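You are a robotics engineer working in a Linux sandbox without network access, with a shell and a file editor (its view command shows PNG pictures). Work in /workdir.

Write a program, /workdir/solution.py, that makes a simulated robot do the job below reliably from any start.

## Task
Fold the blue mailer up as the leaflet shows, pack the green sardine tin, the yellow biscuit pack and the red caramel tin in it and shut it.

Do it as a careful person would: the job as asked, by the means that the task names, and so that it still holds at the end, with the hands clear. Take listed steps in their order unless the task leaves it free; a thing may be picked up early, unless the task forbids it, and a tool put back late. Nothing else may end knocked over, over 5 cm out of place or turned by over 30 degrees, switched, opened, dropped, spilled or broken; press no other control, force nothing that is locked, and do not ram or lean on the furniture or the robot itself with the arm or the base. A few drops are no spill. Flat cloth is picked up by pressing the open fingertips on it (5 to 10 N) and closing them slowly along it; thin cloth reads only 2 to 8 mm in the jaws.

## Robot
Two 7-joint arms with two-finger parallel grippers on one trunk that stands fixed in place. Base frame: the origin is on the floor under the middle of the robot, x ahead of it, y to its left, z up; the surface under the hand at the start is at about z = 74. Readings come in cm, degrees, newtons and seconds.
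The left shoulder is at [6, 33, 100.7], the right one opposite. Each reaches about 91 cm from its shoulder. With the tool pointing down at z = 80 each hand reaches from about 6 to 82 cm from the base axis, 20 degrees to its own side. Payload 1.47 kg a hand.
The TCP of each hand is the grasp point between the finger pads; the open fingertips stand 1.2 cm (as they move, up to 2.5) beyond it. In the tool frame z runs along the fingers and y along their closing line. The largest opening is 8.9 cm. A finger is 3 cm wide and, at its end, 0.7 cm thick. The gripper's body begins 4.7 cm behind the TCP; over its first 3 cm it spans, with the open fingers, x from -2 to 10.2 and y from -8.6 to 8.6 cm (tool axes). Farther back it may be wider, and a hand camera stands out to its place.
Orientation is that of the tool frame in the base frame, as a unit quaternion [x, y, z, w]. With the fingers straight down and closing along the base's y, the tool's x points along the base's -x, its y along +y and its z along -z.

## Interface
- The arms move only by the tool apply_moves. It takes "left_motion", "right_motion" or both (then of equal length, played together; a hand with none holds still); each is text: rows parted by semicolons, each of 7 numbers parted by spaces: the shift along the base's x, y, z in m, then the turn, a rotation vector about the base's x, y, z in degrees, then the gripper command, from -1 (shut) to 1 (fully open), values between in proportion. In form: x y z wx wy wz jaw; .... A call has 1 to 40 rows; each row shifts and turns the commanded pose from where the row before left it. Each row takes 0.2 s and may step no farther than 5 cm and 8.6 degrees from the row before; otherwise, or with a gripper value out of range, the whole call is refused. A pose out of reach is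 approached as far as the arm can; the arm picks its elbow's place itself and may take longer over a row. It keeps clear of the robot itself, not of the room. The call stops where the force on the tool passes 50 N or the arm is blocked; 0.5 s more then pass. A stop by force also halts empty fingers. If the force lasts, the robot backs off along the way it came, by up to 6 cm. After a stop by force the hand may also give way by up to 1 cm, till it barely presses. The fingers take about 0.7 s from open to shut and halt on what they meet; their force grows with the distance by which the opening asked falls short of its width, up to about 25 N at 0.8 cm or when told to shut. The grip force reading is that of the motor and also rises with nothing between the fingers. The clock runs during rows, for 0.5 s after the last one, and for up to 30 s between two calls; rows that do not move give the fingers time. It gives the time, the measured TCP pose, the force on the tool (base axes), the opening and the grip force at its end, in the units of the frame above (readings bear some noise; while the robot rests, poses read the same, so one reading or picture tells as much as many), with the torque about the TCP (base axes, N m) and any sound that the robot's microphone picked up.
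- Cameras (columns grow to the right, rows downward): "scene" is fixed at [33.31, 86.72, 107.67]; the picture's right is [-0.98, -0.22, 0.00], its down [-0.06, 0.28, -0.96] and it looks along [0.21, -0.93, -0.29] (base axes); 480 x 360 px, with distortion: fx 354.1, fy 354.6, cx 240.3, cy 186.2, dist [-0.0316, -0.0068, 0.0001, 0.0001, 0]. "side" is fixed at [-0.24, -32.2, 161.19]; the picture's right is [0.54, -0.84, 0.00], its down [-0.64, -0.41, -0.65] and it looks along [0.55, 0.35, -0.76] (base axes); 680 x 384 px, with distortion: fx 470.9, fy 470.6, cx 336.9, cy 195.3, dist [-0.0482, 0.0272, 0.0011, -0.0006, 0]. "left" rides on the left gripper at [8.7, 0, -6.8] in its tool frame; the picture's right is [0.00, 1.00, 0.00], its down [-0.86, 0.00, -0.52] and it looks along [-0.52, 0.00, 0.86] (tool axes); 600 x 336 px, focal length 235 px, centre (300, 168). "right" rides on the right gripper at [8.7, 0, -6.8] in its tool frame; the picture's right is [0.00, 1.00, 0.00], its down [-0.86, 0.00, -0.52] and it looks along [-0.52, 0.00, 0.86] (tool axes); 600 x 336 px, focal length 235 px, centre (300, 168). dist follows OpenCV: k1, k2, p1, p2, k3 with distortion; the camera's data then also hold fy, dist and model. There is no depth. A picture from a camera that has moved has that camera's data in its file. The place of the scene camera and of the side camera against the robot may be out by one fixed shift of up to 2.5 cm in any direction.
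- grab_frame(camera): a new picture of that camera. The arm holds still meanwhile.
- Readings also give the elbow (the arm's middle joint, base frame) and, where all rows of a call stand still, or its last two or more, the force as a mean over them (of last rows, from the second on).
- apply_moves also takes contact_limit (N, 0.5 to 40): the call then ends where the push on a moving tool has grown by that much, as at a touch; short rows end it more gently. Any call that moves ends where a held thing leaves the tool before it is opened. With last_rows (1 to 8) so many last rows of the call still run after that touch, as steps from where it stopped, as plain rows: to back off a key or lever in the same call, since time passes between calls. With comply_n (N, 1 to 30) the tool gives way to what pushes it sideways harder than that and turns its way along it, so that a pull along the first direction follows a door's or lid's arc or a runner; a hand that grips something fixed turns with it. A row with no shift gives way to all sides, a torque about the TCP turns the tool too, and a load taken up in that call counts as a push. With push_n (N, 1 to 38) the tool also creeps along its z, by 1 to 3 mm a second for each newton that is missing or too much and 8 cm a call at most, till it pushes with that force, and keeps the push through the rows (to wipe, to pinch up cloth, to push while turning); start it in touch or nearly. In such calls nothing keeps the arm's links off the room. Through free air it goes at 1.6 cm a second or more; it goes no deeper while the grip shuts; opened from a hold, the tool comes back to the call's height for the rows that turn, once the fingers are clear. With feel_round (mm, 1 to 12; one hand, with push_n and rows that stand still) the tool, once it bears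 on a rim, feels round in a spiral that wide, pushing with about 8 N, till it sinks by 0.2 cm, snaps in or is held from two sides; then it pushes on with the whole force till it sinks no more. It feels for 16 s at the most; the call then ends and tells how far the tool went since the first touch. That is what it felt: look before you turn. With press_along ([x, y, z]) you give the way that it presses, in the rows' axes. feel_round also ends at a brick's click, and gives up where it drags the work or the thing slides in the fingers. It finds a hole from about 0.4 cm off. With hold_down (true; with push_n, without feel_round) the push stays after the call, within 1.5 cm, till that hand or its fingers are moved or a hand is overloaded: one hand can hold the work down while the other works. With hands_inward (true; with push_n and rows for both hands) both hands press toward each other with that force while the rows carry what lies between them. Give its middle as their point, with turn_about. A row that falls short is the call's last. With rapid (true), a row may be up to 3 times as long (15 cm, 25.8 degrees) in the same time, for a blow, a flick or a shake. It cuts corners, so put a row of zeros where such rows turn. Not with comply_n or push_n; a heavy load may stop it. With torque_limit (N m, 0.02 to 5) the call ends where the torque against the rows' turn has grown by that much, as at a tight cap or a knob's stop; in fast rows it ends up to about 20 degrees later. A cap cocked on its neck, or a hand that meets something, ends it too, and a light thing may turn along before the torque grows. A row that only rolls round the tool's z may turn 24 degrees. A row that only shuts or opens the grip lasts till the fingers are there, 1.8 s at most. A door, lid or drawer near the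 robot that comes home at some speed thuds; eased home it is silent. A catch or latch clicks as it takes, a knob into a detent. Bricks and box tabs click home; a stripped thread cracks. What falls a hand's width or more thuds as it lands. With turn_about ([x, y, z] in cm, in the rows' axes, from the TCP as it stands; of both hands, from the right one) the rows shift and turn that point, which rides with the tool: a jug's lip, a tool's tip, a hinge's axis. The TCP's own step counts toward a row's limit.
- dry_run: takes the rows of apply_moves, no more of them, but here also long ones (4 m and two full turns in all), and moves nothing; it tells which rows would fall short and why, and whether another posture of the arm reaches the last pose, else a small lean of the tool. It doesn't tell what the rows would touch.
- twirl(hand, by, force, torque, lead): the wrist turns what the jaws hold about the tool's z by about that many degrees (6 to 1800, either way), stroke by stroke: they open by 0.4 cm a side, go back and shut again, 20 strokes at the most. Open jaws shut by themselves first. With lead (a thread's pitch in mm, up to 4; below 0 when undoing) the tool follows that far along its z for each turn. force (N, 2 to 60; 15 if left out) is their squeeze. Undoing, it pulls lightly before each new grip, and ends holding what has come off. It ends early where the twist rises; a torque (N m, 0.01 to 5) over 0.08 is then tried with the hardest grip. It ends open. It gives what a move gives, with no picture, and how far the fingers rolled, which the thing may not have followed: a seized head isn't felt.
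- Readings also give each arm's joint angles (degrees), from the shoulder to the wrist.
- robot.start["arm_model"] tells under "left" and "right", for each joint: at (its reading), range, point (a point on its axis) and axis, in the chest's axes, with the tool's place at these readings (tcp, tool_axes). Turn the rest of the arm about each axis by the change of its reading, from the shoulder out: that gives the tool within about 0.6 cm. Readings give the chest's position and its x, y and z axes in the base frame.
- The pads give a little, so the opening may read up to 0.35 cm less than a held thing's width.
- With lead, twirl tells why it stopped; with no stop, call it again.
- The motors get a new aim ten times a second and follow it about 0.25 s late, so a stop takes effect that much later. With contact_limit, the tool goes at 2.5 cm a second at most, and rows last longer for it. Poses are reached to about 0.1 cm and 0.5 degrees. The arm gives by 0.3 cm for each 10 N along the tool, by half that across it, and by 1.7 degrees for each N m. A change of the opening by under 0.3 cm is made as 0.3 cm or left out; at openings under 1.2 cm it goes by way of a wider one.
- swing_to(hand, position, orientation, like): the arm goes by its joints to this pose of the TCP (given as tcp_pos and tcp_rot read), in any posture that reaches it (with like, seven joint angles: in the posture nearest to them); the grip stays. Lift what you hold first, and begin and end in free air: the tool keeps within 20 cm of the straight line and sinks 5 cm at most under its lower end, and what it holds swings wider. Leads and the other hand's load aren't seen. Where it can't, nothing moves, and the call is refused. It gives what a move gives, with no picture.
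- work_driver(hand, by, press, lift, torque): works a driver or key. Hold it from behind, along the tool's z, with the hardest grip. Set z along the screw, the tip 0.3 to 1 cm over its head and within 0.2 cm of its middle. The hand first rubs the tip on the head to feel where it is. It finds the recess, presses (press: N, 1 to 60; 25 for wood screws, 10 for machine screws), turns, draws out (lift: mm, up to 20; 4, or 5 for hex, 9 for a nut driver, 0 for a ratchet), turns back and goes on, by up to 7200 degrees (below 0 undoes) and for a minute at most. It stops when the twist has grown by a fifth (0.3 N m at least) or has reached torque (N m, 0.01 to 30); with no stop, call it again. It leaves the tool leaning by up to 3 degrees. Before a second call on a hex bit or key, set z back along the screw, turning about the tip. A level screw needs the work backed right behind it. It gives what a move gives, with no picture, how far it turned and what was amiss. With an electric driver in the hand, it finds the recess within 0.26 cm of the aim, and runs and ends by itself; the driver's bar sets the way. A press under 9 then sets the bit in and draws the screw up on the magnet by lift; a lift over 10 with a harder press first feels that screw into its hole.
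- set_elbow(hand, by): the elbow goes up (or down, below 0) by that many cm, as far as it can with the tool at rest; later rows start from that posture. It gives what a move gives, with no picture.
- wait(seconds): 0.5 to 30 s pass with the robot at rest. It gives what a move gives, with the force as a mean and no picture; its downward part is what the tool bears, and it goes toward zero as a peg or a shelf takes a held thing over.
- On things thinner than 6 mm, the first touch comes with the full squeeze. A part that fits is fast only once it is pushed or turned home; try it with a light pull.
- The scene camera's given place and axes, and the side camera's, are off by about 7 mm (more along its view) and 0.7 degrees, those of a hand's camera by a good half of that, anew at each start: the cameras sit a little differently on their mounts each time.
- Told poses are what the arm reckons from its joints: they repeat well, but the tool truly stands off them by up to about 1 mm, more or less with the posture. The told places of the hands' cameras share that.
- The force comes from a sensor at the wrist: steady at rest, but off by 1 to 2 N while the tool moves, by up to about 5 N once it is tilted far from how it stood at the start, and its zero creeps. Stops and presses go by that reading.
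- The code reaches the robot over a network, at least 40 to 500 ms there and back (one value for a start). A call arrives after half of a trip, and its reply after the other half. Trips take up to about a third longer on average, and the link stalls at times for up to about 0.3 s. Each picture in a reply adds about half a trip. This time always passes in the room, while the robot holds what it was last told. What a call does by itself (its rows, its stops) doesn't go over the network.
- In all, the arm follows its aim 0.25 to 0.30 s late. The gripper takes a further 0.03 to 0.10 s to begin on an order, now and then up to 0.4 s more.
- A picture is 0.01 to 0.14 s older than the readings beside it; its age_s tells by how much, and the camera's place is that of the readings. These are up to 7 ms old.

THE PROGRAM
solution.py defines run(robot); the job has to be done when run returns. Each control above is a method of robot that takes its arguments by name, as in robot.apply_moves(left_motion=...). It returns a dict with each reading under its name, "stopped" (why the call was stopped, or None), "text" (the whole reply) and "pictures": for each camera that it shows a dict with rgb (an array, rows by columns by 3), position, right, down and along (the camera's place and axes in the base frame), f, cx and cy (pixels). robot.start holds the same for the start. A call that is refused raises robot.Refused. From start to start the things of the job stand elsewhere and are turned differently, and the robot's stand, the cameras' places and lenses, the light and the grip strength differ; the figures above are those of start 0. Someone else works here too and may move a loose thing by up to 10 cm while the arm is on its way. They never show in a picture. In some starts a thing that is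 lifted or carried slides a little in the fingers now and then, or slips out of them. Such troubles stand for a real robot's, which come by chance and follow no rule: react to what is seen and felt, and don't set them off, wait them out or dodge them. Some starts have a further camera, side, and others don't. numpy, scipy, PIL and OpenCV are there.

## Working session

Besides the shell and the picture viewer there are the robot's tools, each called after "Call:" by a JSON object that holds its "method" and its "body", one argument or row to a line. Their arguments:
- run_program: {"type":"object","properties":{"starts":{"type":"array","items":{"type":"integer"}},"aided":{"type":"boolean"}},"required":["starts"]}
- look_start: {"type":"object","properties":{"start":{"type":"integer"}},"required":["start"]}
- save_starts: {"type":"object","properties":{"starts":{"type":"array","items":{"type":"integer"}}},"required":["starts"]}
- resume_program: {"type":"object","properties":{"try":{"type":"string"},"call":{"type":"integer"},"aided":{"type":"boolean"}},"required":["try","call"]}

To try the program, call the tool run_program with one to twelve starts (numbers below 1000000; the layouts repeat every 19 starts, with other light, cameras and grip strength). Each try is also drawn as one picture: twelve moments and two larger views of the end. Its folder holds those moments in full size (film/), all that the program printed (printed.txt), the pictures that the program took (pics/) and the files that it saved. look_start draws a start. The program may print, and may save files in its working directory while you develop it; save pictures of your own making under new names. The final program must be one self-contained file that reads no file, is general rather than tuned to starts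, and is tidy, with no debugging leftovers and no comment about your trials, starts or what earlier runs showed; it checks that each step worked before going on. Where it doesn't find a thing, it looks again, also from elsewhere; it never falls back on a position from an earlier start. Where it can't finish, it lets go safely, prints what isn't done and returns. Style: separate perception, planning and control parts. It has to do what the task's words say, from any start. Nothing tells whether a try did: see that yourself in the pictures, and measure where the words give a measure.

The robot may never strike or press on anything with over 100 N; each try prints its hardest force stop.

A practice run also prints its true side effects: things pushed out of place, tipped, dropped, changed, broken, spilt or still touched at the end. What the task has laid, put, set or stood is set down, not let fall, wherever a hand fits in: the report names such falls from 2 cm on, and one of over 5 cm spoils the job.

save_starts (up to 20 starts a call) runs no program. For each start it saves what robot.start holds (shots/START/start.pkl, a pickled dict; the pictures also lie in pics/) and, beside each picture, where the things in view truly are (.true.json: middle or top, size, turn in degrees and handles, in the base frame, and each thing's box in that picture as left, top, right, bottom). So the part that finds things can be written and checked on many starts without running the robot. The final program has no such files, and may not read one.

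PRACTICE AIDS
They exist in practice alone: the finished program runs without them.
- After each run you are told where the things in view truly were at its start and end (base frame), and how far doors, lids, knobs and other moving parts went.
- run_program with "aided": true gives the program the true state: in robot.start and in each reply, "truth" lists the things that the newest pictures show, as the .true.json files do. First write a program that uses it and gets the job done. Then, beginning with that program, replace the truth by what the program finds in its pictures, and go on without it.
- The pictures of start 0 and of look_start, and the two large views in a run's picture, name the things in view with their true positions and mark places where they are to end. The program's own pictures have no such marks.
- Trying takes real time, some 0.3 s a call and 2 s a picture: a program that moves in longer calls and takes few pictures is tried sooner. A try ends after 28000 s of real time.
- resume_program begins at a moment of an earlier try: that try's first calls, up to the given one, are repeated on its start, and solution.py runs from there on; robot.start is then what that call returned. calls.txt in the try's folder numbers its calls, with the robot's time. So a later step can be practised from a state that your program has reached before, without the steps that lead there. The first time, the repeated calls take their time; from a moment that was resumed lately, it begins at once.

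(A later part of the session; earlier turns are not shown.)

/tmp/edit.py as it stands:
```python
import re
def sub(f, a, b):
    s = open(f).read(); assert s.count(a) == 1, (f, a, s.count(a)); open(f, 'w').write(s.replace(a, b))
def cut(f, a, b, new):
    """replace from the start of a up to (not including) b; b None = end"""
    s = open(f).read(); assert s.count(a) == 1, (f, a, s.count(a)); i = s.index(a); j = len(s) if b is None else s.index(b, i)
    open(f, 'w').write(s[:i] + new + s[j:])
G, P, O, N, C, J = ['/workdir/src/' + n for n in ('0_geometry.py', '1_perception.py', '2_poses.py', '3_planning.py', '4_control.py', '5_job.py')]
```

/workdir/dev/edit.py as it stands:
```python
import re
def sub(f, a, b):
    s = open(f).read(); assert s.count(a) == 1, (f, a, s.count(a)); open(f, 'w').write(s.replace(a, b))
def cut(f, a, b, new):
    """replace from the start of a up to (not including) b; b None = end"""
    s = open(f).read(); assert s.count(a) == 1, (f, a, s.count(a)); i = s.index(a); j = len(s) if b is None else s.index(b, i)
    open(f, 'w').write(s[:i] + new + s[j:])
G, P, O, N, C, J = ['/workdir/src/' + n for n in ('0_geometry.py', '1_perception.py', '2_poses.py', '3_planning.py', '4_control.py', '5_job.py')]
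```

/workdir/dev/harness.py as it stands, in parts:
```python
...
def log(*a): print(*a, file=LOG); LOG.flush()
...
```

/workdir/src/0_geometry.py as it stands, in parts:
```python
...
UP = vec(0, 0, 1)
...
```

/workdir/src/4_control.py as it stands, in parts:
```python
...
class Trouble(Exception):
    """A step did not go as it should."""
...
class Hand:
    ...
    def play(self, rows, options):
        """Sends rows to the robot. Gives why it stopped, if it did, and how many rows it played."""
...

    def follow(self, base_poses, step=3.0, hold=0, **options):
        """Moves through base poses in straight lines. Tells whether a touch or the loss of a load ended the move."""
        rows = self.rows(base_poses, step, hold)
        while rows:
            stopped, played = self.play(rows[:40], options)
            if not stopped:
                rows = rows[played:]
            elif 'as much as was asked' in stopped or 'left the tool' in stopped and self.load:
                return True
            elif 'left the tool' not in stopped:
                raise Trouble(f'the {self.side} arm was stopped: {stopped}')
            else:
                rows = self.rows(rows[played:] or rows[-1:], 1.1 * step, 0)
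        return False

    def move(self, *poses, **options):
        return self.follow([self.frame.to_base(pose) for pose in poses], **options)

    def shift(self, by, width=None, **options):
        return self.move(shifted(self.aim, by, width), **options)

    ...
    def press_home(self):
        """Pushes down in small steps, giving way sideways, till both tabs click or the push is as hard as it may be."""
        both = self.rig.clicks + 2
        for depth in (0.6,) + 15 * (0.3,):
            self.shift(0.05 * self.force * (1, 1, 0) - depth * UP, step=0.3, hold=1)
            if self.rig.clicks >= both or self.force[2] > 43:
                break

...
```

```bash
cd /workdir; ./V 077_start48 276 570 170 | grep -E '\||!!' | cut -c1-150 | head -70; ./V 077_start48 555 572 170; cat runs/077_start48/printed.txt
```

```text
#276 lock_s r:(10.6,.1,.6) f(1,-2,8) w0.96 l:f(-1,-1,15) | !! r9 LEFT
#277 lock_s r:(10.6,.1,.6) f(1,-1,8) w0.96 l:f(-1,-1,15) | !! r9 LEFT
#278 lock_s r:(10.6,.1,.6) f(1,-1,8) w0.96 l:f(-1,-2,15) | !! r8 LEFT
#279 lock_s r:(10.6,.1,.6) f(1,-1,8) w0.96 l:f(0,-2,15) | !! r8 LEFT
#280 lock_s r:(10.6,.1,.6) f(1,-1,8) w0.96 l:f(-1,-2,15) | !! r8 LEFT
#281 lock_s r:(10.6,.1,.6) f(1,-1,8) w0.96 l:f(-1,-2,15) | !! r8 LEFT
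#282 lock_s r:(10.6,.1,.6) f(1,-1,9) w0.96 l:f(-1,-2,15) | !! r8 LEFT
#283 lock_s r:(10.6,.1,.6) f(1,-1,9) w0.96 l:f(-1,-2,15) | !! r8 LEFT
#284 lock_s r:(10.6,.1,.6) f(0,-1,8) w0.96 l:f(0,-2,15) | !! r8 LEFT
#285 lock_s r:(10.6,.1,.6) f(1,-1,8) w0.96 l:f(0,-2,15) | !! r6 LEFT
#286 lock_s r:(10.6,.1,.6) f(1,-1,8) w0.96 l:f(-1,-2,16) | !! r9 LEFT
#287 lock_s r:(10.6,.1,.6) f(1,-1,8) w0.96 l:f(-1,-2,15) | !! r8 LEFT
#288 lock_s r:(10.6,.1,.6) f(1,0,8) w0.96 l:f(-1,-2,16) | !! r8 LEFT
#289 lock_s r:(10.6,.1,.6) f(0,0,8) w0.96 l:f(0,-2,14) | !! r8 LEFT
#290 lock_s r:(10.6,.1,.6) f(-1,1,6) w0.96 l:f(-1,-2,15) | !! r5 LEFT
#291 lock_s r:(10.6,.1,.6) f(0,0,7) w0.96 l:f(-2,-3,16) | box(44.2,30.1,74.1) y-99 t0 !! r10 LEFT
#292 lock_s r:(10.6,.1,.6) f(-1,1,6) w0.96 l:f(-2,-3,16) | !! r5 LEFT
#293 lock_s r:(10.6,.1,.6) f(1,0,8) w0.96 l:f(-1,-2,16) | !! r9 LEFT
#294 lock_s r:(10.6,.1,.6) f(1,-1,9) w0.96 l:f(-2,-3,16) | !! r8 LEFT
#295 lock_s r:(10.6,.1,.6) f(1,0,8) w0.96 l:f(-2,-3,16) | !! r8 LEFT
#296 lock_s r:(10.6,.1,.6) f(1,-1,8) w0.96 l:f(-1,-2,15) | !! r8 LEFT
#297 lock_s r:(10.5,.1,.6) f(0,-1,7) w0.96 l:f(-1,-2,15) | !! r9 LEFT
#298 lock_s r:(10.6,.1,.6) f(1,-1,8) w0.96 l:f(-1,-2,15) | !! r6 LEFT
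#299 lock_s r:(10.5,.1,.6) f(0,-1,7) w0.96 l:f(-1,-2,15) | !! r9 LEFT
#300 lock_s r:(10.5,.1,.6) f(0,0,8) w0.96 l:f(-1,-3,16) | !! r9 LEFT
#301 lock_s r:(10.5,.1,.6) f(0,0,8) w0.96 l:f(-2,-3,16) | !! r8 LEFT
#302 lock_s r:(10.5,.1,.6) f(1,-1,7) w0.96 l:f(-2,-3,16) | !! r8 LEFT
#303 lock_s r:(10.5,.1,.6) f(0,0,8) w0.96 l:f(-2,-3,16) | !! r8 LEFT
#304 lock_s r:(10.5,.1,.6) f(1,0,8) w0.96 l:f(-2,-3,16) | !! r8 LEFT
#305 lock_s r:(10.5,.1,.6) f(1,0,8) w0.96 l:f(-2,-3,16) | !! r8 LEFT
#306 lock_s r:(10.5,.1,.6) f(1,0,8) w0.96 l:f(-1,-3,16) | !! r8 LEFT
#307 lock_s r:(10.5,.1,.6) f(1,0,7) w0.96 l:f(-1,-2,16) | !! r8 LEFT
#308 lock_s r:(10.5,.1,.6) f(0,0,8) w0.96 l:f(-1,-2,15) | !! r8 LEFT
#309 lock_s r:(10.5,.1,.6) f(0,-1,8) w0.96 l:f(-1,-2,15) | !! r9 LEFT
#310 lock_s r:(10.5,.1,.6) f(1,0,7) w0.96 l:f(-1,-2,15) | !! r9 LEFT
#311 lock_s r:(10.5,.1,.6) f(0,0,8) w0.96 l:f(-1,-2,16) | !! r9 LEFT
#312 lock_s r:(10.5,.1,.6) f(1,0,8) w0.96 l:f(-1,-3,16) | !! r9 LEFT
#313 lock_s r:(10.5,.1,.6) f(0,0,8) w0.96 l:f(-1,-2,15) | !! r9 LEFT
#314 lock_s r:(10.5,.1,.6) f(1,0,8) w0.96 l:f(-1,-3,16) | !! r9 LEFT
#315 lock_s r:(10.5,.1,.6) f(0,0,7) w0.96 l:f(-1,-2,15) | !! r9 LEFT
#316 lock_s r:(10.5,.1,.6) f(1,0,8) w0.96 l:f(-1,-2,15) | !! r9 LEFT
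#317 lock_s r:(10.5,.1,.6) f(1,0,8) w0.96 l:f(-1,-2,15) | !! r9 LEFT
#318 lock_s r:(10.5,.1,.6) f(1,-1,8) w0.96 l:f(-1,-2,16) | !! r9 LEFT
#319 lock_s r:(10.5,.1,.6) f(-2,0,6) w0.96 l:f(-1,-3,16) | !! r5 LEFT
#320 lock_s r:(10.5,.1,.6) f(1,-1,8) w0.96 l:f(-1,-2,15) | !! r9 LEFT
#321 lock_s r:(10.5,.0,.6) f(1,-1,8) w0.96 l:f(-1,-2,15) | !! r9 LEFT
#322 lock_s r:(10.5,.0,.6) f(1,-1,8) w0.96 l:f(-1,-3,16) | !! r9 LEFT
#323 lock_s r:(10.5,.0,.6) f(1,-1,8) w0.96 l:f(-1,-2,15) | !! r9 LEFT
#324 lock_s r:(10.5,.1,.6) f(1,-1,8) w0.96 l:f(-1,-2,15) | !! r7 LEFT
#325 lock_s r:(10.5,.1,.6) f(1,-1,8) w0.96 l:f(-1,-2,15) | !! r9 LEFT
#326 lock_s r:(10.5,.0,.6) f(1,-1,8) w0.96 l:f(-1,-2,15) | !! r9 LEFT
#327 lock_s r:(10.5,.0,.6) f(1,0,8) w0.96 l:f(-1,-2,15) | !! r9 LEFT
#328 lock_s r:(10.5,.0,.6) f(1,-1,8) w0.96 l:f(-1,-2,15) | !! r9 LEFT
#329 lock_s r:(10.5,.0,.6) f(1,-1,8) w0.96 l:f(-1,-2,15) | !! r9 LEFT
#330 lock_s r:(10.5,.0,.6) f(1,-1,8) w0.96 l:f(-1,-2,15) | !! r9 LEFT
#331 lock_s r:(10.5,.0,.6) f(1,-1,8) w0.96 l:f(-1,-2,15) | !! r9 LEFT
#332 lock_s r:(10.5,.0,.6) f(2,0,8) w0.96 l:f(-1,-2,15) | !! r9 LEFT
#333 lock_s r:(10.5,.0,.6) f(2,0,8) w0.96 l:f(-1,-2,15) | !! r9 LEFT
#334 lock_s r:(10.5,.0,.6) f(1,0,9) w0.96 l:f(-1,-2,16) | !! r8 LEFT
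#335 lock_s r:(10.5,.0,.6) f(2,-1,8) w0.96 l:f(-1,-2,15) | !! r9 LEFT
#336 lock_s r:(10.5,.0,.6) f(2,0,8) w0.96 l:f(-1,-2,15) | !! r9 LEFT
#337 lock_s r:(10.5,.0,.6) f(1,0,9) w0.96 l:f(-1,-3,15) | !! r8 LEFT
#338 lock_s r:(10.5,.0,.6) f(1,0,9) w0.96 l:f(-1,-3,16) | !! r9 LEFT
#339 lock_s r:(10.5,.0,.6) f(2,0,8) w0.96 l:f(-1,-2,15) | !! r9 LEFT
#340 lock_s r:(10.5,.0,.6) f(2,-1,8) w0.96 l:f(-1,-2,15) | !! r8 LEFT
#341 lock_s r:(10.5,.0,.6) f(2,0,8) w0.96 l:f(-1,-2,15) | !! r8 LEFT
#342 lock_s r:(10.5,.0,.6) f(2,-1,8) w0.96 l:f(-1,-2,15) | !! r8 LEFT
#343 lock_s r:(10.5,.0,.6) f(2,-1,8) w0.96 l:f(-1,-2,15) | !! r8 LEFT
#344 lock_s r:(10.5,.0,.6) f(2,-1,8) w0.96 l:f(-1,-2,15) | !! r8 LEFT
#345 lock_s r:(10.5,.0,.6) f(1,0,8) w0.96 l:f(-1,-2,15) | !! r8 LEFT
#555 lock_s r:(10.4,-.1,.6) f(1,0,8) w0.96 l:f(-2,-2,16) | !! r10 LEFT
#556 lock_s r:(10.4,-.1,.6) f(1,0,9) w0.96 l:f(-1,-2,16) | !! r9 LEFT
#557 lock_s r:(10.4,-.1,.6) f(1,0,9) w0.96 l:f(-1,-1,15) | !! r9 LEFT
#558 lock_s r:(10.4,-.1,.6) f(0,0,9) w0.96 l:f(0,-1,15) | !! r11 LEFT
#559 lock_s r:(10.4,-.1,.6) f(0,0,9) w0.96 l:f(-1,-1,15) | !! r11 LEFT
#560 lock_s r:(10.4,-.1,.6) f(0,0,9) w0.96 l:f(-1,-1,15) | !! r11 LEFT
#561 lock_s r:(10.4,-.1,.6) f(0,0,9) w0.96 l:f(-1,-1,15) | !! r11 LEFT
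#562 lock_s r:(10.4,-.1,.6) f(0,0,9) w0.96 l:f(-1,-1,15) | !! r11 LEFT
#563 lock_s r:(10.4,-.1,.6) f(0,0,9) w0.96 l:f(-1,-1,15) | !! r11 LEFT
#564 lock_s r:(10.4,-.1,.6) f(0,-1,46) w0.96 l:f(0,0,14) | rt=93 ri=87 
#565 lock_s r:(10.5,.1,1.4) f(-1,1,0) w4.04 l:f(-1,-2,15)
#566 lock_r r:(10.5,.0,13.0) f(0,0,0) w4.04 l:f(-1,-1,15)
#567 lock_r r:(26.0,-10.0,22.0) f(-1,0,0) w4.04 l:f(-1,-2,16) | B=91 L=-11 
#568 lock_r l:(10.8,.0,10.1) f(0,0,1) w6.52 | L=-1 box(44.8,30.2,74.1) y-101 t0 !! r3 LEFT
#569 lock_r l:(10.9,.4,13.0) f(0,0,1) w6.52
#570 lock_r l:(25.9,-9.9,21.9) f(0,0,1) w6.52
==== lock_left_side at #570 t=1487 real=2913
#571 hold r:(26.0,-10.0,22.0) f(-1,0,1) q[52,-3,6,117,0,65,-114]
#572 hold r:(10.4,-2.5,14.1) f(0,0,1) w4.04
The mailer is folded, packed and shut.
```

```bash
cd /workdir; python3 - <<'EOF'
import glob,re,collections
cnt=collections.defaultdict(list)
for f in sorted(glob.glob('runs/0[67]*/log.txt')):
    run=0;who=None
    for l in open(f):
        m=re.match(r'#(\d+) (\w+):(\d+)',l)
        if not m: continue
        if 'left the tool' in l and (run==0 or who==m[2]):
            run+=1; who=m[2]
        else:
            if run: cnt[who].append(run)
            run=1 if 'left the tool' in l else 0; who=m[2]
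for k,v in cnt.items(): print(k,len(v),sorted(collections.Counter(v).items()))
EOF
./V 077_start41 212 235 150; ./V 077_start41 305 316 150
```

```text
bring_blank 92 [(1, 92)]
lock_left_side 4 [(1, 4)]
lock_side 78 [(1, 54), (2, 13), (3, 4), (9, 1), (11, 2), (12, 2), (79, 1), (336, 1)]
fold_tuck 1 [(1, 1)]
lock_right_side 48 [(1, 48)]
set_down 3 [(1, 3)]
fold_tuck_flap 41 [(1, 40), (2, 1)]
shut_lid 91 [(1, 91)]
swing_lid 12 [(1, 12)]
clear_hands 2 [(1, 2)]
pick 2 [(1, 2)]
experiment 9 [(1, 9)]
bring_in 1 [(1, 1)]
#212 lock_s r:(11.7,.0,11.7) f(0,-1,0) l:f(-1,-1,15) | rbe=90 ro=88 rt=8 ri=33 
#213 lock_s r:(9.9,-.1,4.5) f(-9,1,0) w2.20 l:f(-5,-2,16) | lo=30 rfe=90 ro=90 rt=17 ri=138 box(44.2,30.0,74.2) y-99 t0 
#214 pic | rt=18
#215 lock_s r:(10.0,.0,3.8) f(-3,0,0) w1.93 l:f(-2,-1,14) | rt=34 ri=131 !! r6 TOUCH
#216 lock_s r:(10.2,-.0,3.8) f(-5,1,0) w2.56 l:f(-3,-1,15) | rt=30 
#217 lock_s r:(10.4,-.1,4.8) f(-3,0,-1) w1.36 l:f(-1,-1,14) | lo=28 rt=46 ri=127 box(44.2,29.7,74.8) y-100 t3 
#218 lock_s r:(10.4,.2,2.0) f(0,1,6) w1.76 l:f(-6,-1,15) | lbe=82 lo=26 rt=44 box(44.2,29.8,74.1) y-100 t0 
#219 lock_s r:(10.6,.2,1.7) f(3,-1,4) w1.16 l:f(-5,-1,15) | rt=54 ri=123 
#220 lock_s r:(10.7,.2,1.4) f(3,0,8) w1.00 l:f(-5,-1,15) | rt=57 ri=121 
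#221 lock_s r:(10.7,.2,1.0) f(0,0,6) w0.92 l:f(-5,-1,15) | rt=59 
#222 lock_s r:(10.7,.1,1.0) f(1,-1,9) w0.92 l:f(-4,-1,15) | ri=119 
#223 lock_s r:(10.7,.1,.9) f(3,-2,14) w0.92 l:f(-4,0,15)
#224 lock_s r:(10.7,.1,.9) f(0,0,16) w0.92 l:f(-5,-1,15) | rt=61 
#225 lock_s r:(10.7,.1,.8) f(2,-1,19) w0.92 l:f(-4,-1,15) | rt=66 ri=114 
#226 lock_s r:(10.7,.1,.8) f(5,-2,25) w0.96 l:f(-4,-1,15) | rt=69 ri=111 
#227 lock_s r:(10.7,.1,.8) f(-1,0,25) w1.00 l:f(-4,-1,14)
#228 lock_s r:(10.7,.1,.8) f(4,-4,30) w1.04 l:f(-4,0,14) | rt=70 ri=109 
#229 lock_s r:(10.7,.1,.8) f(-5,3,28) w1.04 l:f(-4,0,14)
#230 lock_s r:(10.7,.1,.8) f(1,-2,5) w0.92 l:f(-4,-1,15) | lfe=86 lo=24 !! r3 LEFT
#231 lock_s r:(10.7,.1,.7) f(1,-2,4) w0.96 l:f(-4,-1,14) | rt=88 ri=92 !! heard: click, click / r9 LEFT
#232 lock_s r:(10.7,.1,.7) f(-1,-1,2) w0.96 l:f(-4,-2,15) | !! r4 LEFT
#233 lock_s r:(10.7,.1,.7) f(2,-2,3) w0.96 l:f(-4,-1,14) | !! r6 LEFT
#234 lock_s r:(10.7,.2,.7) f(3,-3,2) w0.96 l:f(-2,-1,15) | !! r5 LEFT
#235 lock_s r:(10.7,.2,.7) f(3,-3,2) w0.96 l:f(-2,-1,15) | !! r5 LEFT
#305 lock_s r:(10.5,.2,.7) f(2,-1,8) w1.00 l:f(-1,-2,15) | !! r10 LEFT
#306 lock_s r:(10.5,.2,.7) f(2,0,8) w1.00 l:f(-1,-2,15) | !! r10 LEFT
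#307 lock_s r:(10.5,.2,.7) f(2,0,8) w1.00 l:f(-1,-2,15) | !! r10 LEFT
#308 lock_s r:(10.5,.2,.7) f(3,-1,9) w1.00 l:f(-1,-1,15) | lfe=88 !! r10 LEFT
#309 lock_s r:(10.4,.2,.6) f(6,1,42) w0.96 l:f(-1,-2,15)
#310 lock_s r:(10.5,.0,1.4) f(0,-1,1) w3.96 l:f(-1,-2,16)
#311 lock_r r:(10.5,-.0,12.9) f(0,-1,0) w3.96 l:f(-1,-3,16)
#312 lock_r r:(26.1,-10.0,21.8) f(-1,0,0) w3.96 l:f(-1,-2,14) | B=90 L=-10 
#313 lock_r l:(10.8,-.2,10.8) f(-1,0,0) w6.52 | L=-1 lo=26 box(44.8,30.2,74.1) y-101 t0 !! r3 LEFT
#314 lock_r l:(11.1,.2,13.0) f(-1,0,0) w6.52
#315 lock_r l:(26.0,-10.1,22.0) f(0,0,0) w6.52
==== lock_left_side at #315 t=892 real=1773
#316 hold r:(26.0,-10.0,22.0) f(0,-1,1) q[45,-3,13,117,1,66,-113]
```

```bash
cd /workdir; python3 - <<'EOF'
import glob,re,collections
res=collections.Counter()
for f in sorted(glob.glob('runs/0[67]*/log.txt')):
    step=None; c=collections.defaultdict(list); last={}
    for l in open(f):
        m=re.match(r'==== (\w+)',l)
        if m: step=m[1]
        if 'click' in l: c[step].append(l.count('click'))
    for k,v in c.items():
        res[k,tuple(v)]+=1
        if sum(v)!=2: print(f,k,v)
for k,v in sorted(res.items()): print(k,v)
EOF
```

```text
('lock_left_side', (2,)) 49
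('lock_right_side', (2,)) 49
```

```bash
cd /workdir; python3 - <<'EOF'
exec(open('/workdir/dev/edit.py').read())
cut(C,"    def follow(self","    def move(self",'''    def follow(self, base_poses, step=3.0, hold=0, resumes=3, **options):
        """Moves through base poses in straight lines. Tells whether a touch or a slip ended the move.

        Card that slides along the fingers stops the robot like a load that slips; the move then `resumes`, so often.
        """
        rows = self.rows(base_poses, step, hold)
        while rows:
            stopped, played = self.play(rows[:40], options)
            if not stopped:
                rows = rows[played:]
            elif 'as much as was asked' in stopped:
                return True
            elif 'left the tool' not in stopped:
                raise Trouble(f'the {self.side} arm was stopped: {stopped}')
            elif self.load or not resumes:
                return True
            else:
                rows, resumes = self.rows(rows[played:] or rows[-1:], 1.1 * step, 0), resumes - 1
        return False

''')
sub(C,"""        for depth in (0.6,) + 15 * (0.3,):
            self.shift(0.05 * self.force * (1, 1, 0) - depth * UP, step=0.3, hold=1)
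""","""        for depth in (0.6,) + 24 * (0.3,):
            self.shift(0.05 * self.force * (1, 1, 0) - depth * UP, step=0.3, hold=1, resumes=0)
""")
EOF
grep -n 'while ' src/*.py; ./V 077_start46 431 475 150
```

```text
src/1_perception.py:114:        while best != before:
src/2_poses.py:129:    """From the side, the lower finger under the lid's wing while back wall and lid stand at this angle."""
src/2_poses.py:205:    """A fingertip on the top edge of the back ear while the back wall stands at this angle."""
src/3_planning.py:169:    """Adds small loops to the path of fingers that drag the blank, since it follows a turn only while it slides.
src/4_control.py:113:        while rows:
src/4_control.py:204:        """Moves through level base poses while it pushes down with this force."""
src/4_control.py:222:        """The base poses that keep the hand where it is on the mailer while that goes a way."""
src/5_job.py:295:        """Folds one side's ears in and raises its wall part way, while the other hand holds the front wall."""
src/5_job.py:665:            while to_do:
#431 fold_l r:(25.9,-10.1,22.0) f(-1,0,1) w0.00
==== shut_lid at #431 t=887 real=1660
#432 shut_l r:(25.7,-10.0,21.2) f(0,0,0) q[30,-27,3,148,32,46,110]
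#433 shut_l r:(11.6,-.4,8.8) f(0,0,0) w7.97
#434 shut_l r:(11.6,-.4,7.4) f(0,0,2) w7.99 | !! r8 TOUCH
#435 shut_l r:(11.7,-.4,7.3) f(0,-1,14) w8.21
#436 shut_l r:(11.7,-.4,7.3) f(1,-1,15) w8.16
#437 look l:(22.0,-8.0,24.8) f(1,-1,0) q[-14,-20,1,129,0,71,145] r:f(0,-1,15)
 fit#438 0.81 n186 err(-.15,.16) -0.2 L -1/-1 (0.1s)
#439 swing_ l:(26.0,-10.0,21.4) f(0,-1,0) q[-20,-19,-1,134,0,65,64] r:f(1,-1,15)
#440 swing_ l:(.1,8.1,24.1) f(1,-1,0) w5.81 r:f(1,-1,15)
#441 swing_ l:(-.0,-2.8,9.9) f(1,-3,5) w6.24 r:f(0,-1,15) | L=62 T=111 
#442 swing_ l:(.0,-4.3,10.5) f(0,2,2) r:f(1,-1,15) | L=65 T=66 
#443 swing_ l:(-.0,-4.7,8.0) f(2,1,6) r:f(1,-1,15) | L=86 T=58 
#444 swing_ l:(-.0,-4.9,24.0) f(0,-1,0) r:f(1,-1,15) | B=91 L=47 
#445 swing_ l:(-.0,-4.9,24.0) f(0,-1,0) r:f(1,-1,15)
#446 swing_ l:(25.9,-10.0,22.0) f(0,-1,0) r:f(0,-1,15)
#447 shut_l r:(14.8,-.8,10.9) f(-1,0,0) w7.92 | !! r3 LEFT
#448 shut_l r:(15.7,-.5,13.7) f(-1,0,0) w7.92
#449 shut_l r:(15.7,-.5,13.8) f(-1,0,0) w7.92
#450 shut_l r:(26.0,-10.1,22.0) f(0,0,0) w7.92
#451 look r:(21.9,-8.0,25.6) f(0,0,0) q[49,-6,-4,116,-1,70,-144]
 fit#452 0.81 n108 err(-.07,.29) 0.2 T 90/58 (0.1s)
#453 shut_l r:(26.0,-10.0,21.9) f(0,0,0) q[30,-27,3,149,36,45,104]
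#454 shut_l r:(11.6,-.5,8.8) f(-1,0,0) w7.92
#455 shut_l r:(11.6,-.5,7.4) f(1,0,2) w7.92 | !! r8 TOUCH
#456 shut_l r:(11.7,-.5,7.2) f(0,-1,15) w8.11
#457 shut_l r:(11.7,-.5,7.2) f(0,-1,15) w8.11
#458 look l:(22.0,-8.0,26.0) f(1,0,0) q[-15,-20,1,130,0,70,145] r:f(0,-1,15)
 fit#459 0.81 n104 err(-.12,.14) -0.0 L 50/47 T 90/58 (0.1s)
#460 swing_ l:(26.0,-10.0,22.6) f(0,-1,0) q[-19,-20,-2,135,-1,65,64] r:f(0,-1,15)
#461 swing_ l:(-.1,-3.0,16.9) f(0,-1,0) w7.99 r:f(0,-1,15)
#462 swing_ l:(-.0,-3.0,9.6) f(0,-3,1) w6.12 r:f(1,-1,15) | L=69 T=105 
#463 swing_ l:(-.0,-4.5,10.3) f(1,0,1) r:f(0,-1,14)
#464 swing_ l:(-.0,-5.0,7.6) f(1,-1,2) r:f(0,-1,15) | L=91 T=89 
#465 swing_ l:(-.0,-5.0,24.0) f(1,-1,0) r:f(0,-1,14)
#466 swing_ l:(-.1,-5.0,24.0) f(1,-1,0) r:f(0,-1,14)
#467 swing_ l:(26.0,-10.0,22.0) f(0,-1,0) r:f(1,-1,14)
#468 shut_l r:(14.7,-.8,10.7) f(0,0,0) w7.92 | !! r3 LEFT
#469 shut_l r:(15.7,-.5,13.8) f(0,0,0) w7.92
#470 shut_l r:(15.7,-.5,13.8) f(0,0,0) w7.92
#471 shut_l r:(26.0,-10.0,21.9) f(-1,1,0) w7.92
#472 look r:(22.0,-8.0,25.7) f(0,0,0) q[48,-6,-3,116,0,70,-144]
 fit#473 0.85 n176 err(-.08,.30) 0.2 (0.1s)
#474 shut_l l:(40.7,-13.9,26.0) f(0,-1,0) q[-40,-10,-1,120,0,70,49]
#475 shut_l r:(42.8,-5.9,25.6) f(0,0,0) q[17,-28,0,136,0,72,107]
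==== end at #475 t=989 real=1827
```

```bash
cd /workdir; cat src/*.py > solution.py; python3 -c "import ast;ast.parse(open('solution.py').read())"; awk 'length > 120' solution.py; wc -l solution.py; md5sum solution.py
```

```text
2180 solution.py
0488dda4c741030af01e55b54a4862cc  solution.py
```

Call:
{"method": "run_program", "body": {
  "starts": [100,101,102,103,104,105,106,107,108,109]
}}

```text
start 100: the program ran to its end; ended at 1040 s after 451 calls; force stops 0; side effects: none; picture: runs/078_start100/film.png
truly, at the start (base frame, cm): blue mailer middle [38.6, 23.3, 74.1], turned -72.0 degrees; green sardine tin middle [51.7, -31.4, 76.0], turned 31.0 degrees; blue mailer inside top [39.0, 23.4, 74.3], turned -72.0 degrees; yellow biscuit pack middle [46.8, -23.2, 76.0], turned 31.0 degrees; red caramel tin middle [42.1, -15.3, 76.0], turned 31.0 degrees; goods board middle [46.6, -22.8, 74.5], turned 31.0 degrees; blue mailer back wall middle [48.5, 26.5, 74.1], turned to -0.0 degrees (shut 90.0, open 0.0); blue mailer right outer wall middle [43.1, 9.4, 74.1], turned to 0.0 degrees (shut 90.0, open 0.0); blue mailer right back ear middle [52.6, 13.6, 74.1], turned to 0.0 degrees (shut 90.0, open 0.0); blue mailer front wall middle [28.8, 20.1, 74.1], turned to 0.0 degrees (shut 90.0, open 0.0); blue mailer right wall top middle [44.4, 5.5, 74.1], turned to 0.0 degrees (shut 90.0, open 0.0); blue mailer right front ear middle [33.0, 7.3, 74.1], turned to -0.0 degrees (shut 90.0, open 0.0); blue mailer right inner wall middle [45.6, 1.7, 74.1], turned to 0.0 degrees (shut 90.0, open 0.0); blue mailer lid middle [58.3, 29.7, 74.1], turned to -0.0 degrees (shut 90.0, open 0.0); blue mailer left outer wall middle [34.1, 37.2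, 74.1], turned to 0.0 degrees (shut 90.0, open 0.0); blue mailer left back ear middle [44.2, 39.3, 74.1], turned to 0.0 degrees (shut 90.0, open 0.0)
truly, at the end (base frame, cm): blue mailer middle [47.1, 19.3, 74.1], turned -96.0 degrees; green sardine tin middle [46.9, 13.9, 75.3], turned 174.0 degrees; blue mailer inside top [47.5, 19.2, 74.3], turned -96.0 degrees; yellow biscuit pack middle [47.7, 25.1, 75.3], turned 176.0 degrees; red caramel tin middle [47.0, 19.8, 75.3], turned 25.0 degrees; goods board middle [46.6, -22.8, 74.5], turned 31.0 degrees; blue mailer right wall top middle [45.9, 8.8, 81.7], turned to 78.1 degrees (shut 90.0, open 0.0); blue mailer left wall top middle [48.2, 29.7, 81.7], turned to 78.5 degrees (shut 90.0, open 0.0); blue mailer right outer wall middle [45.9, 8.5, 77.9], turned to 89.7 degrees (shut 90.0, open 0.0); blue mailer left front ear middle [44.5, 30.1, 77.8], turned to 89.6 degrees (shut 90.0, open 0.0); blue mailer right front ear middle [42.3, 9.2, 77.8], turned to 89.6 degrees (shut 90.0, open 0.0); blue mailer right inner wall middle [46.0, 9.2, 78.1], turned to 101.3 degrees (shut 90.0, open 0.0); blue mailer right lid wing middle [46.1, 9.8, 78.7], turned to 92.8 degrees (shut 90.0, open 0.0); blue mailer left outer wall middle [48.2, 30.0, 77.9], turned to 89.7 degrees (shut 90.0, open 0.0); blue mailer right back ear middle [49.5, 8.4, 77.7], turned to 89.6 degrees (shut 90.0, open 0.0); blue mailer left inner wall middle [48.1, 29.3, 78.1], turned to 100.8 degrees (shut 90.0, open 0.0)
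truly, parts that move: blue mailer back wall turns from 90 (shut) to 0 (open) degrees: -0 at the start, -0 to 91 on the way, 91 at the end; blue mailer right outer wall turns from 90 (shut) to 0 (open) degrees: 0 at the start, 0 to 90.4 on the way, 89.7 at the end; blue mailer right back ear turns from 90 (shut) to 0 (open) degrees: 0 at the start, -5.3 to 146.9 on the way, 89.6 at the end; blue mailer front wall turns from 90 (shut) to 0 (open) degrees: 0 at the start, 0 to 136 on the way, 89.3 at the end; blue mailer right wall top turns from 90 (shut) to 0 (open) degrees: 0 at the start, -1.2 to 80.2 on the way, 78.1 at the end; blue mailer right front ear turns from 90 (shut) to 0 (open) degrees: -0 at the start, -2.8 to 152.1 on the way, 89.6 at the end; blue mailer right inner wall turns from 90 (shut) to 0 (open) degrees: 0 at the start, 0 to 139.1 on the way, 101.3 at the end; blue mailer lid turns from 90 (shut) to 0 (open) degrees: -0 at the start, -8.7 to 90 on the way, 89.9 at the end
The mailer is folded, packed and shut.

start 101: the program ran to its end; ended at 1087 s after 471 calls; force stops 0; side effects: none; picture: runs/078_start101/film.png
truly, at the start (base frame, cm): blue mailer middle [45.3, 34.0, 74.1], turned -109.0 degrees; green sardine tin middle [45.3, -3.2, 76.0], turned -144.0 degrees; blue mailer inside top [45.7, 33.9, 74.3], turned -109.0 degrees; yellow biscuit pack middle [50.8, -10.9, 76.0], turned -144.0 degrees; red caramel tin middle [56.3, -18.5, 76.0], turned -144.0 degrees; goods board middle [51.1, -11.3, 74.5], turned -144.0 degrees; blue mailer right outer wall middle [40.5, 20.3, 74.1], turned to 0.0 degrees (shut 90.0, open 0.0); blue mailer right wall top middle [39.1, 16.4, 74.1], turned to 0.0 degrees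 (shut 90.0, open 0.0); blue mailer right front ear middle [31.1, 24.7, 74.1], turned to -0.0 degrees (shut 90.0, open 0.0); blue mailer right lid wing middle [60.7, 15.3, 74.1], turned to 0.0 degrees (shut 90.0, open 0.0); blue mailer right inner wall middle [37.7, 12.6, 74.1], turned to 0.0 degrees (shut 90.0, open 0.0); blue mailer right back ear middle [50.5, 17.9, 74.1], turned to 0.0 degrees (shut 90.0, open 0.0); blue mailer front wall middle [35.5, 37.5, 74.1], turned to 0.0 degrees (shut 90.0, open 0.0); blue mailer back wall middle [55.1, 30.6, 74.1], turned to -0.0 degrees (shut 90.0, open 0.0); blue mailer lid middle [64.8, 27.2, 74.1], turned to 0.0 degrees (shut 90.0, open 0.0); blue mailer left outer wall middle [50.2, 47.8, 74.1], turned to 0.0 degrees (shut 90.0, open 0.0)
truly, at the end (base frame, cm): blue mailer middle [47.5, 19.2, 74.1], turned -96.0 degrees; green sardine tin middle [47.3, 13.5, 75.3], turned 172.0 degrees; blue mailer inside top [47.9, 19.2, 74.3], turned -96.0 degrees; yellow biscuit pack middle [48.3, 25.2, 75.3], turned -6.0 degrees; red caramel tin middle [47.6, 19.6, 75.3], turned -149.0 degrees; goods board middle [51.1, -11.3, 74.5], turned -144.0 degrees; blue mailer right wall top middle [46.5, 8.7, 81.7], turned to 87.2 degrees (shut 90.0, open 0.0); blue mailer left wall top middle [48.5, 29.7, 81.7], turned to 78.7 degrees (shut 90.0, open 0.0); blue mailer right outer wall middle [46.5, 8.4, 77.9], turned to 89.6 degrees (shut 90.0, open 0.0); blue mailer right front ear middle [42.8, 9.1, 77.8], turned to 89.6 degrees (shut 90.0, open 0.0); blue mailer left front ear middle [44.9, 30.0, 77.8], turned to 89.6 degrees (shut 90.0, open 0.0); blue mailer right lid wing middle [46.6, 9.6, 78.9], turned to 92.2 degrees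 (shut 90.0, open 0.0); blue mailer right inner wall middle [46.5, 9.1, 78.0], turned to 92.3 degrees (shut 90.0, open 0.0); blue mailer left outer wall middle [48.5, 30.0, 77.9], turned to 89.7 degrees (shut 90.0, open 0.0); blue mailer right back ear middle [50.1, 8.4, 77.8], turned to 89.6 degrees (shut 90.0, open 0.0); blue mailer left lid wing middle [48.4, 28.7, 78.9], turned to 91.9 degrees (shut 90.0, open 0.0)
truly, parts that move: blue mailer right outer wall turns from 90 (shut) to 0 (open) degrees: 0 at the start, 0 to 90.4 on the way, 89.6 at the end; blue mailer right wall top turns from 90 (shut) to 0 (open) degrees: 0 at the start, -1.2 to 89.7 on the way, 87.2 at the end; blue mailer right front ear turns from 90 (shut) to 0 (open) degrees: -0 at the start, -2.6 to 150.4 on the way, 89.6 at the end; blue mailer right lid wing turns from 90 (shut) to 0 (open) degrees: 0 at the start, -19.2 to 163.8 on the way, 92.2 at the end; blue mailer right inner wall turns from 90 (shut) to 0 (open) degrees: 0 at the start, 0 to 137.8 on the way, 92.3 at the end; blue mailer right back ear turns from 90 (shut) to 0 (open) degrees: 0 at the start, -4.9 to 148.6 on the way, 89.6 at the end; blue mailer front wall turns from 90 (shut) to 0 (open) degrees: 0 at the start, 0 to 135.8 on the way, 89.4 at the end; blue mailer back wall turns from 90 (shut) to 0 (open) degrees: -0 at the start, -0 to 91 on the way, 90.3 at the end
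The mailer is folded, packed and shut.

start 102: the program ran to its end; ended at 1076 s after 449 calls; force stops 0; side effects: none; picture: runs/078_start102/film.png
truly, at the start (base frame, cm): blue mailer middle [53.8, 21.2, 74.1], turned -96.0 degrees; green sardine tin middle [47.0, -22.1, 76.0], turned -68.0 degrees; blue mailer inside top [54.2, 21.2, 74.3], turned -96.0 degrees; yellow biscuit pack middle [55.8, -18.5, 76.0], turned -68.0 degrees; red caramel tin middle [64.4, -15.0, 76.0], turned -68.0 degrees; blue mailer front wall middle [43.5, 22.4, 74.1], turned to 0.0 degrees (shut 90.0, open 0.0); blue mailer right front ear middle [42.2, 8.9, 74.1], turned to -0.0 degrees (shut 90.0, open 0.0); goods board middle [56.2, -18.3, 74.5], turned -68.0 degrees; blue mailer right outer wall middle [52.3, 6.7, 74.1], turned to 0.0 degrees (shut 90.0, open 0.0); blue mailer right inner wall middle [51.4, -1.3, 74.1], turned to 0.0 degrees (shut 90.0, open 0.0); blue mailer right wall top middle [51.8, 2.7, 74.1], turned to 0.0 degrees (shut 90.0, open 0.0); blue mailer left front ear middle [45.1, 35.8, 74.1], turned to -0.0 degrees (shut 90.0, open 0.0); blue mailer back wall middle [64.2, 20.1, 74.1], turned to -0.0 degrees (shut 90.0, open 0.0); blue mailer right back ear middle [62.6, 6.7, 74.1], turned to 0.0 degrees (shut 90.0, open 0.0); blue mailer left outer wall middle [55.4, 35.8, 74.1], turned to 0.0 degrees (shut 90.0, open 0.0); blue mailer left wall top middle [55.8, 39.8, 74.1], turned to 0.0 degrees (shut 90.0, open 0.0)
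truly, at the end (base frame, cm): blue mailer middle [47.1, 18.9, 74.1], turned -96.0 degrees; green sardine tin middle [46.9, 13.6, 75.3], turned -6.0 degrees; blue mailer inside top [47.5, 18.9, 74.3], turned -96.0 degrees; yellow biscuit pack middle [47.7, 24.5, 75.3], turned -2.0 degrees; red caramel tin middle [47.9, 19.1, 75.3], turned -74.0 degrees; goods board middle [56.2, -18.3, 74.5], turned -68.0 degrees; blue mailer right wall top middle [46.0, 8.5, 81.7], turned to 84.9 degrees (shut 90.0, open 0.0); blue mailer left wall top middle [48.3, 29.4, 81.7], turned to 80.0 degrees (shut 90.0, open 0.0); blue mailer left front ear middle [44.7, 29.8, 77.8], turned to 89.6 degrees (shut 90.0, open 0.0); blue mailer right outer wall middle [45.9, 8.1, 77.9], turned to 89.7 degrees (shut 90.0, open 0.0); blue mailer right front ear middle [42.3, 8.9, 77.8], turned to 89.6 degrees (shut 90.0, open 0.0); blue mailer left outer wall middle [48.3, 29.7, 77.9], turned to 89.7 degrees (shut 90.0, open 0.0); blue mailer right inner wall middle [46.0, 8.8, 78.0], turned to 94.5 degrees (shut 90.0, open 0.0); blue mailer right lid wing middle [46.1, 9.4, 78.7], turned to 91.7 degrees (shut 90.0, open 0.0); blue mailer left inner wall middle [48.3, 29.0, 78.1], turned to 99.4 degrees (shut 90.0, open 0.0); blue mailer right back ear middle [49.5, 8.1, 77.7], turned to 89.6 degrees (shut 90.0, open 0.0)
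truly, parts that move: blue mailer front wall turns from 90 (shut) to 0 (open) degrees: 0 at the start, 0 to 136.5 on the way, 89.3 at the end; blue mailer right front ear turns from 90 (shut) to 0 (open) degrees: -0 at the start, -3.6 to 151.2 on the way, 89.6 at the end; blue mailer right outer wall turns from 90 (shut) to 0 (open) degrees: 0 at the start, 0 to 90.4 on the way, 89.7 at the end; blue mailer right inner wall turns from 90 (shut) to 0 (open) degrees: 0 at the start, 0 to 137.4 on the way, 94.5 at the end; blue mailer right wall top turns from 90 (shut) to 0 (open) degrees: 0 at the start, -0.9 to 87.3 on the way, 84.9 at the end; blue mailer left front ear turns from 90 (shut) to 0 (open) degrees: -0 at the start, -3.6 to 151.5 on the way, 89.6 at the end; blue mailer back wall turns from 90 (shut) to 0 (open) degrees: -0 at the start, -0 to 91 on the way, 91 at the end; blue mailer right back ear turns from 90 (shut) to 0 (open) degrees: 0 at the start, -5 to 147.4 on the way, 89.6 at the end
The mailer is folded, packed and shut.

start 103: the program ran to its end; ended at 1022 s after 499 calls; force stops 0; side effects: none; picture: runs/078_start103/film.png
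truly, at the start (base frame, cm): blue mailer middle [48.8, 22.8, 74.1], turned -125.0 degrees; green sardine tin middle [59.4, -20.6, 76.0], turned 138.0 degrees; blue mailer inside top [49.1, 22.6, 74.3], turned -125.0 degrees; yellow biscuit pack middle [53.0, -27.6, 76.0], turned 138.0 degrees; red caramel tin middle [46.8, -34.5, 76.0], turned 138.0 degrees; blue mailer front wall middle [40.3, 28.8, 74.1], turned to 0.0 degrees (shut 90.0, open 0.0); blue mailer right outer wall middle [40.4, 10.8, 74.1], turned to -0.0 degrees (shut 90.0, open 0.0); blue mailer right front ear middle [32.6, 17.6, 74.1], turned to -0.0 degrees (shut 90.0, open 0.0); blue mailer back wall middle [57.3, 16.8, 74.1], turned to -0.0 degrees (shut 90.0, open 0.0); goods board middle [52.7, -28.0, 74.5], turned 138.0 degrees; blue mailer right wall top middle [38.0, 7.5, 74.1], turned to 0.0 degrees (shut 90.0, open 0.0); blue mailer right back ear middle [49.4, 5.8, 74.1], turned to 0.0 degrees (shut 90.0, open 0.0); blue mailer left outer wall middle [57.2, 34.7, 74.1], turned to 0.0 degrees (shut 90.0, open 0.0); blue mailer left front ear middle [48.1, 39.8, 74.1], turned to -0.0 degrees (shut 90.0, open 0.0); blue mailer right inner wall middle [35.7, 4.2, 74.1], turned to 0.0 degrees (shut 90.0, open 0.0); blue mailer left back ear middle [65.0, 28.0, 74.1], turned to 0.0 degrees (shut 90.0, open 0.0)
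truly, at the end (base frame, cm): blue mailer middle [47.1, 19.1, 74.1], turned -96.0 degrees; green sardine tin middle [46.9, 13.8, 75.3], turned 174.0 degrees; blue mailer inside top [47.5, 19.1, 74.3], turned -96.0 degrees; yellow biscuit pack middle [47.7, 24.6, 75.3], turned -180.0 degrees; red caramel tin middle [47.8, 19.3, 75.3], turned 171.0 degrees; goods board middle [52.7, -28.0, 74.5], turned 138.0 degrees; blue mailer right wall top middle [46.0, 8.7, 81.7], turned to 77.8 degrees (shut 90.0, open 0.0); blue mailer left wall top middle [48.3, 29.6, 81.7], turned to 79.5 degrees (shut 90.0, open 0.0); blue mailer left front ear middle [44.6, 30.0, 77.8], turned to 89.6 degrees (shut 90.0, open 0.0); blue mailer right outer wall middle [46.0, 8.3, 77.9], turned to 89.7 degrees (shut 90.0, open 0.0); blue mailer right front ear middle [42.3, 9.1, 77.8], turned to 89.6 degrees (shut 90.0, open 0.0); blue mailer right inner wall middle [46.0, 9.0, 78.1], turned to 101.6 degrees (shut 90.0, open 0.0); blue mailer right lid wing middle [46.1, 9.5, 78.6], turned to 91.0 degrees (shut 90.0, open 0.0); blue mailer left outer wall middle [48.3, 29.9, 77.9], turned to 89.7 degrees (shut 90.0, open 0.0); blue mailer left inner wall middle [48.2, 29.2, 78.1], turned to 99.8 degrees (shut 90.0, open 0.0); blue mailer left lid wing middle [48.2, 28.6, 78.6], turned to 93.9 degrees (shut 90.0, open 0.0)
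truly, parts that move: blue mailer front wall turns from 90 (shut) to 0 (open) degrees: 0 at the start, 0 to 136.8 on the way, 89.2 at the end; blue mailer right outer wall turns from 90 (shut) to 0 (open) degrees: -0 at the start, -0 to 90.4 on the way, 89.7 at the end; blue mailer right front ear turns from 90 (shut) to 0 (open) degrees: -0 at the start, -4.2 to 150 on the way, 89.6 at the end; blue mailer back wall turns from 90 (shut) to 0 (open) degrees: -0 at the start, -0 to 91 on the way, 91 at the end; blue mailer right wall top turns from 90 (shut) to 0 (open) degrees: 0 at the start, -1.2 to 80.3 on the way, 77.8 at the end; blue mailer right back ear turns from 90 (shut) to 0 (open) degrees: 0 at the start, -5.1 to 148.4 on the way, 89.6 at the end; blue mailer left outer wall turns from 90 (shut) to 0 (open) degrees: 0 at the start, 0 to 90.4 on the way, 89.7 at the end; blue mailer left front ear turns from 90 (shut) to 0 (open) degrees: -0 at the start, -4.2 to 151.3 on the way, 89.6 at the end
Setback: could not lift the front off the table.
The mailer is folded, packed and shut.

start 104: the program ran to its end; ended at 1115 s after 437 calls; force stops 0; side effects: none; picture: runs/078_start104/film.png
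truly, at the start (base frame, cm): blue mailer middle [44.1, 11.0, 74.1], turned -110.0 degrees; green sardine tin middle [65.4, -26.4, 76.0], turned 127.0 degrees; blue mailer inside top [44.5, 10.9, 74.3], turned -110.0 degrees; yellow biscuit pack middle [57.9, -32.2, 76.0], turned 127.0 degrees; red caramel tin middle [50.5, -37.8, 76.0], turned 127.0 degrees; goods board middle [57.5, -32.5, 74.5], turned 127.0 degrees; blue mailer front wall middle [34.3, 14.6, 74.1], turned to 0.0 degrees (shut 90.0, open 0.0); blue mailer right front ear middle [29.8, 1.8, 74.1], turned to -0.0 degrees (shut 90.0, open 0.0); blue mailer right outer wall middle [39.1, -2.7, 74.1], turned to 0.0 degrees (shut 90.0, open 0.0); blue mailer right wall top middle [37.7, -6.5, 74.1], turned to 0.0 degrees (shut 90.0, open 0.0); blue mailer back wall middle [53.9, 7.5, 74.1], turned to -0.0 degrees (shut 90.0, open 0.0); blue mailer right back ear middle [49.2, -5.2, 74.1], turned to 0.0 degrees (shut 90.0, open 0.0); blue mailer right inner wall middle [36.4, -10.3, 74.1], turned to 0.0 degrees (shut 90.0, open 0.0); blue mailer left front ear middle [39.0, 27.2, 74.1], turned to -0.0 degrees (shut 90.0, open 0.0); blue mailer left outer wall middle [49.1, 24.8, 74.1], turned to 0.0 degrees (shut 90.0, open 0.0); blue mailer left back ear middle [58.3, 20.2, 74.1], turned to 0.0 degrees (shut 90.0, open 0.0)
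truly, at the end (base frame, cm): blue mailer middle [47.2, 19.1, 74.1], turned -95.0 degrees; green sardine tin middle [47.3, 13.7, 75.3], turned 175.0 degrees; blue mailer inside top [47.6, 19.0, 74.3], turned -95.0 degrees; yellow biscuit pack middle [47.6, 24.7, 75.3], turned 173.0 degrees; red caramel tin middle [47.4, 19.3, 75.3], turned 164.0 degrees; goods board middle [57.5, -32.5, 74.5], turned 127.0 degrees; blue mailer right wall top middle [46.4, 8.6, 81.7], turned to 84.4 degrees (shut 90.0, open 0.0); blue mailer left wall top middle [48.1, 29.6, 81.7], turned to 82.1 degrees (shut 90.0, open 0.0); blue mailer left front ear middle [44.5, 29.9, 77.8], turned to 89.6 degrees (shut 90.0, open 0.0); blue mailer right front ear middle [42.7, 8.9, 77.8], turned to 89.6 degrees (shut 90.0, open 0.0); blue mailer right outer wall middle [46.3, 8.3, 77.9], turned to 89.7 degrees (shut 90.0, open 0.0); blue mailer left outer wall middle [48.2, 29.9, 77.9], turned to 89.7 degrees (shut 90.0, open 0.0); blue mailer right inner wall middle [46.4, 9.0, 78.0], turned to 95.0 degrees (shut 90.0, open 0.0); blue mailer right lid wing middle [46.5, 9.5, 78.7], turned to 92.6 degrees (shut 90.0, open 0.0); blue mailer left inner wall middle [48.1, 29.2, 78.0], turned to 97.3 degrees (shut 90.0, open 0.0); blue mailer left lid wing middle [48.1, 28.6, 78.7], turned to 93.5 degrees (shut 90.0, open 0.0)
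truly, parts that move: blue mailer front wall turns from 90 (shut) to 0 (open) degrees: 0 at the start, 0 to 138 on the way, 89.3 at the end; blue mailer right front ear turns from 90 (shut) to 0 (open) degrees: -0 at the start, -6 to 150.5 on the way, 89.6 at the end; blue mailer right outer wall turns from 90 (shut) to 0 (open) degrees: 0 at the start, 0 to 90.4 on the way, 89.7 at the end; blue mailer right wall top turns from 90 (shut) to 0 (open) degrees: 0 at the start, -1.1 to 87.7 on the way, 84.4 at the end; blue mailer back wall turns from 90 (shut) to 0 (open) degrees: -0 at the start, -0 to 91 on the way, 91 at the end; blue mailer right back ear turns from 90 (shut) to 0 (open) degrees: 0 at the start, -5.6 to 147.7 on the way, 89.6 at the end; blue mailer right inner wall turns from 90 (shut) to 0 (open) degrees: 0 at the start, 0 to 137.1 on the way, 95 at the end; blue mailer left front ear turns from 90 (shut) to 0 (open) degrees: -0 at the start, -6 to 152.9 on the way, 89.6 at the end
The mailer is folded, packed and shut.

start 105: the program ran to its end; ended at 810 s after 356 calls; force stops 3, the hardest at 52 N; side effects: none; picture: runs/078_start105/film.png
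truly, at the start (base frame, cm): blue mailer middle [42.2, 24.0, 74.1], turned -114.0 degrees; green sardine tin middle [36.0, -12.2, 76.0], turned 176.0 degrees; blue mailer inside top [42.5, 23.8, 74.3], turned -114.0 degrees; yellow biscuit pack middle [35.3, -21.6, 76.0], turned 176.0 degrees; red caramel tin middle [34.6, -30.9, 76.0], turned 176.0 degrees; goods board middle [35.3, -22.1, 74.5], turned 176.0 degrees; blue mailer right back ear middle [46.0, 7.4, 74.1], turned to 0.0 degrees (shut 90.0, open 0.0); blue mailer right outer wall middle [36.1, 10.7, 74.1], turned to 0.0 degrees (shut 90.0, open 0.0); blue mailer back wall middle [51.6, 19.7, 74.1], turned to -0.0 degrees (shut 90.0, open 0.0); blue mailer right wall top middle [34.5, 6.9, 74.1], turned to 0.0 degrees (shut 90.0, open 0.0); blue mailer right inner wall middle [32.8, 3.3, 74.1], turned to 0.0 degrees (shut 90.0, open 0.0); blue mailer right lid wing middle [55.9, 4.0, 74.1], turned to 0.0 degrees (shut 90.0, open 0.0); blue mailer right front ear middle [27.2, 15.9, 74.1], turned to -0.0 degrees (shut 90.0, open 0.0); blue mailer front wall middle [32.7, 28.2, 74.1], turned to 0.0 degrees (shut 90.0, open 0.0); blue mailer lid middle [61.0, 15.5, 74.1], turned to 0.0 degrees (shut 90.0, open 0.0); blue mailer left back ear middle [57.1, 32.1, 74.1], turned to 0.0 degrees (shut 90.0, open 0.0)
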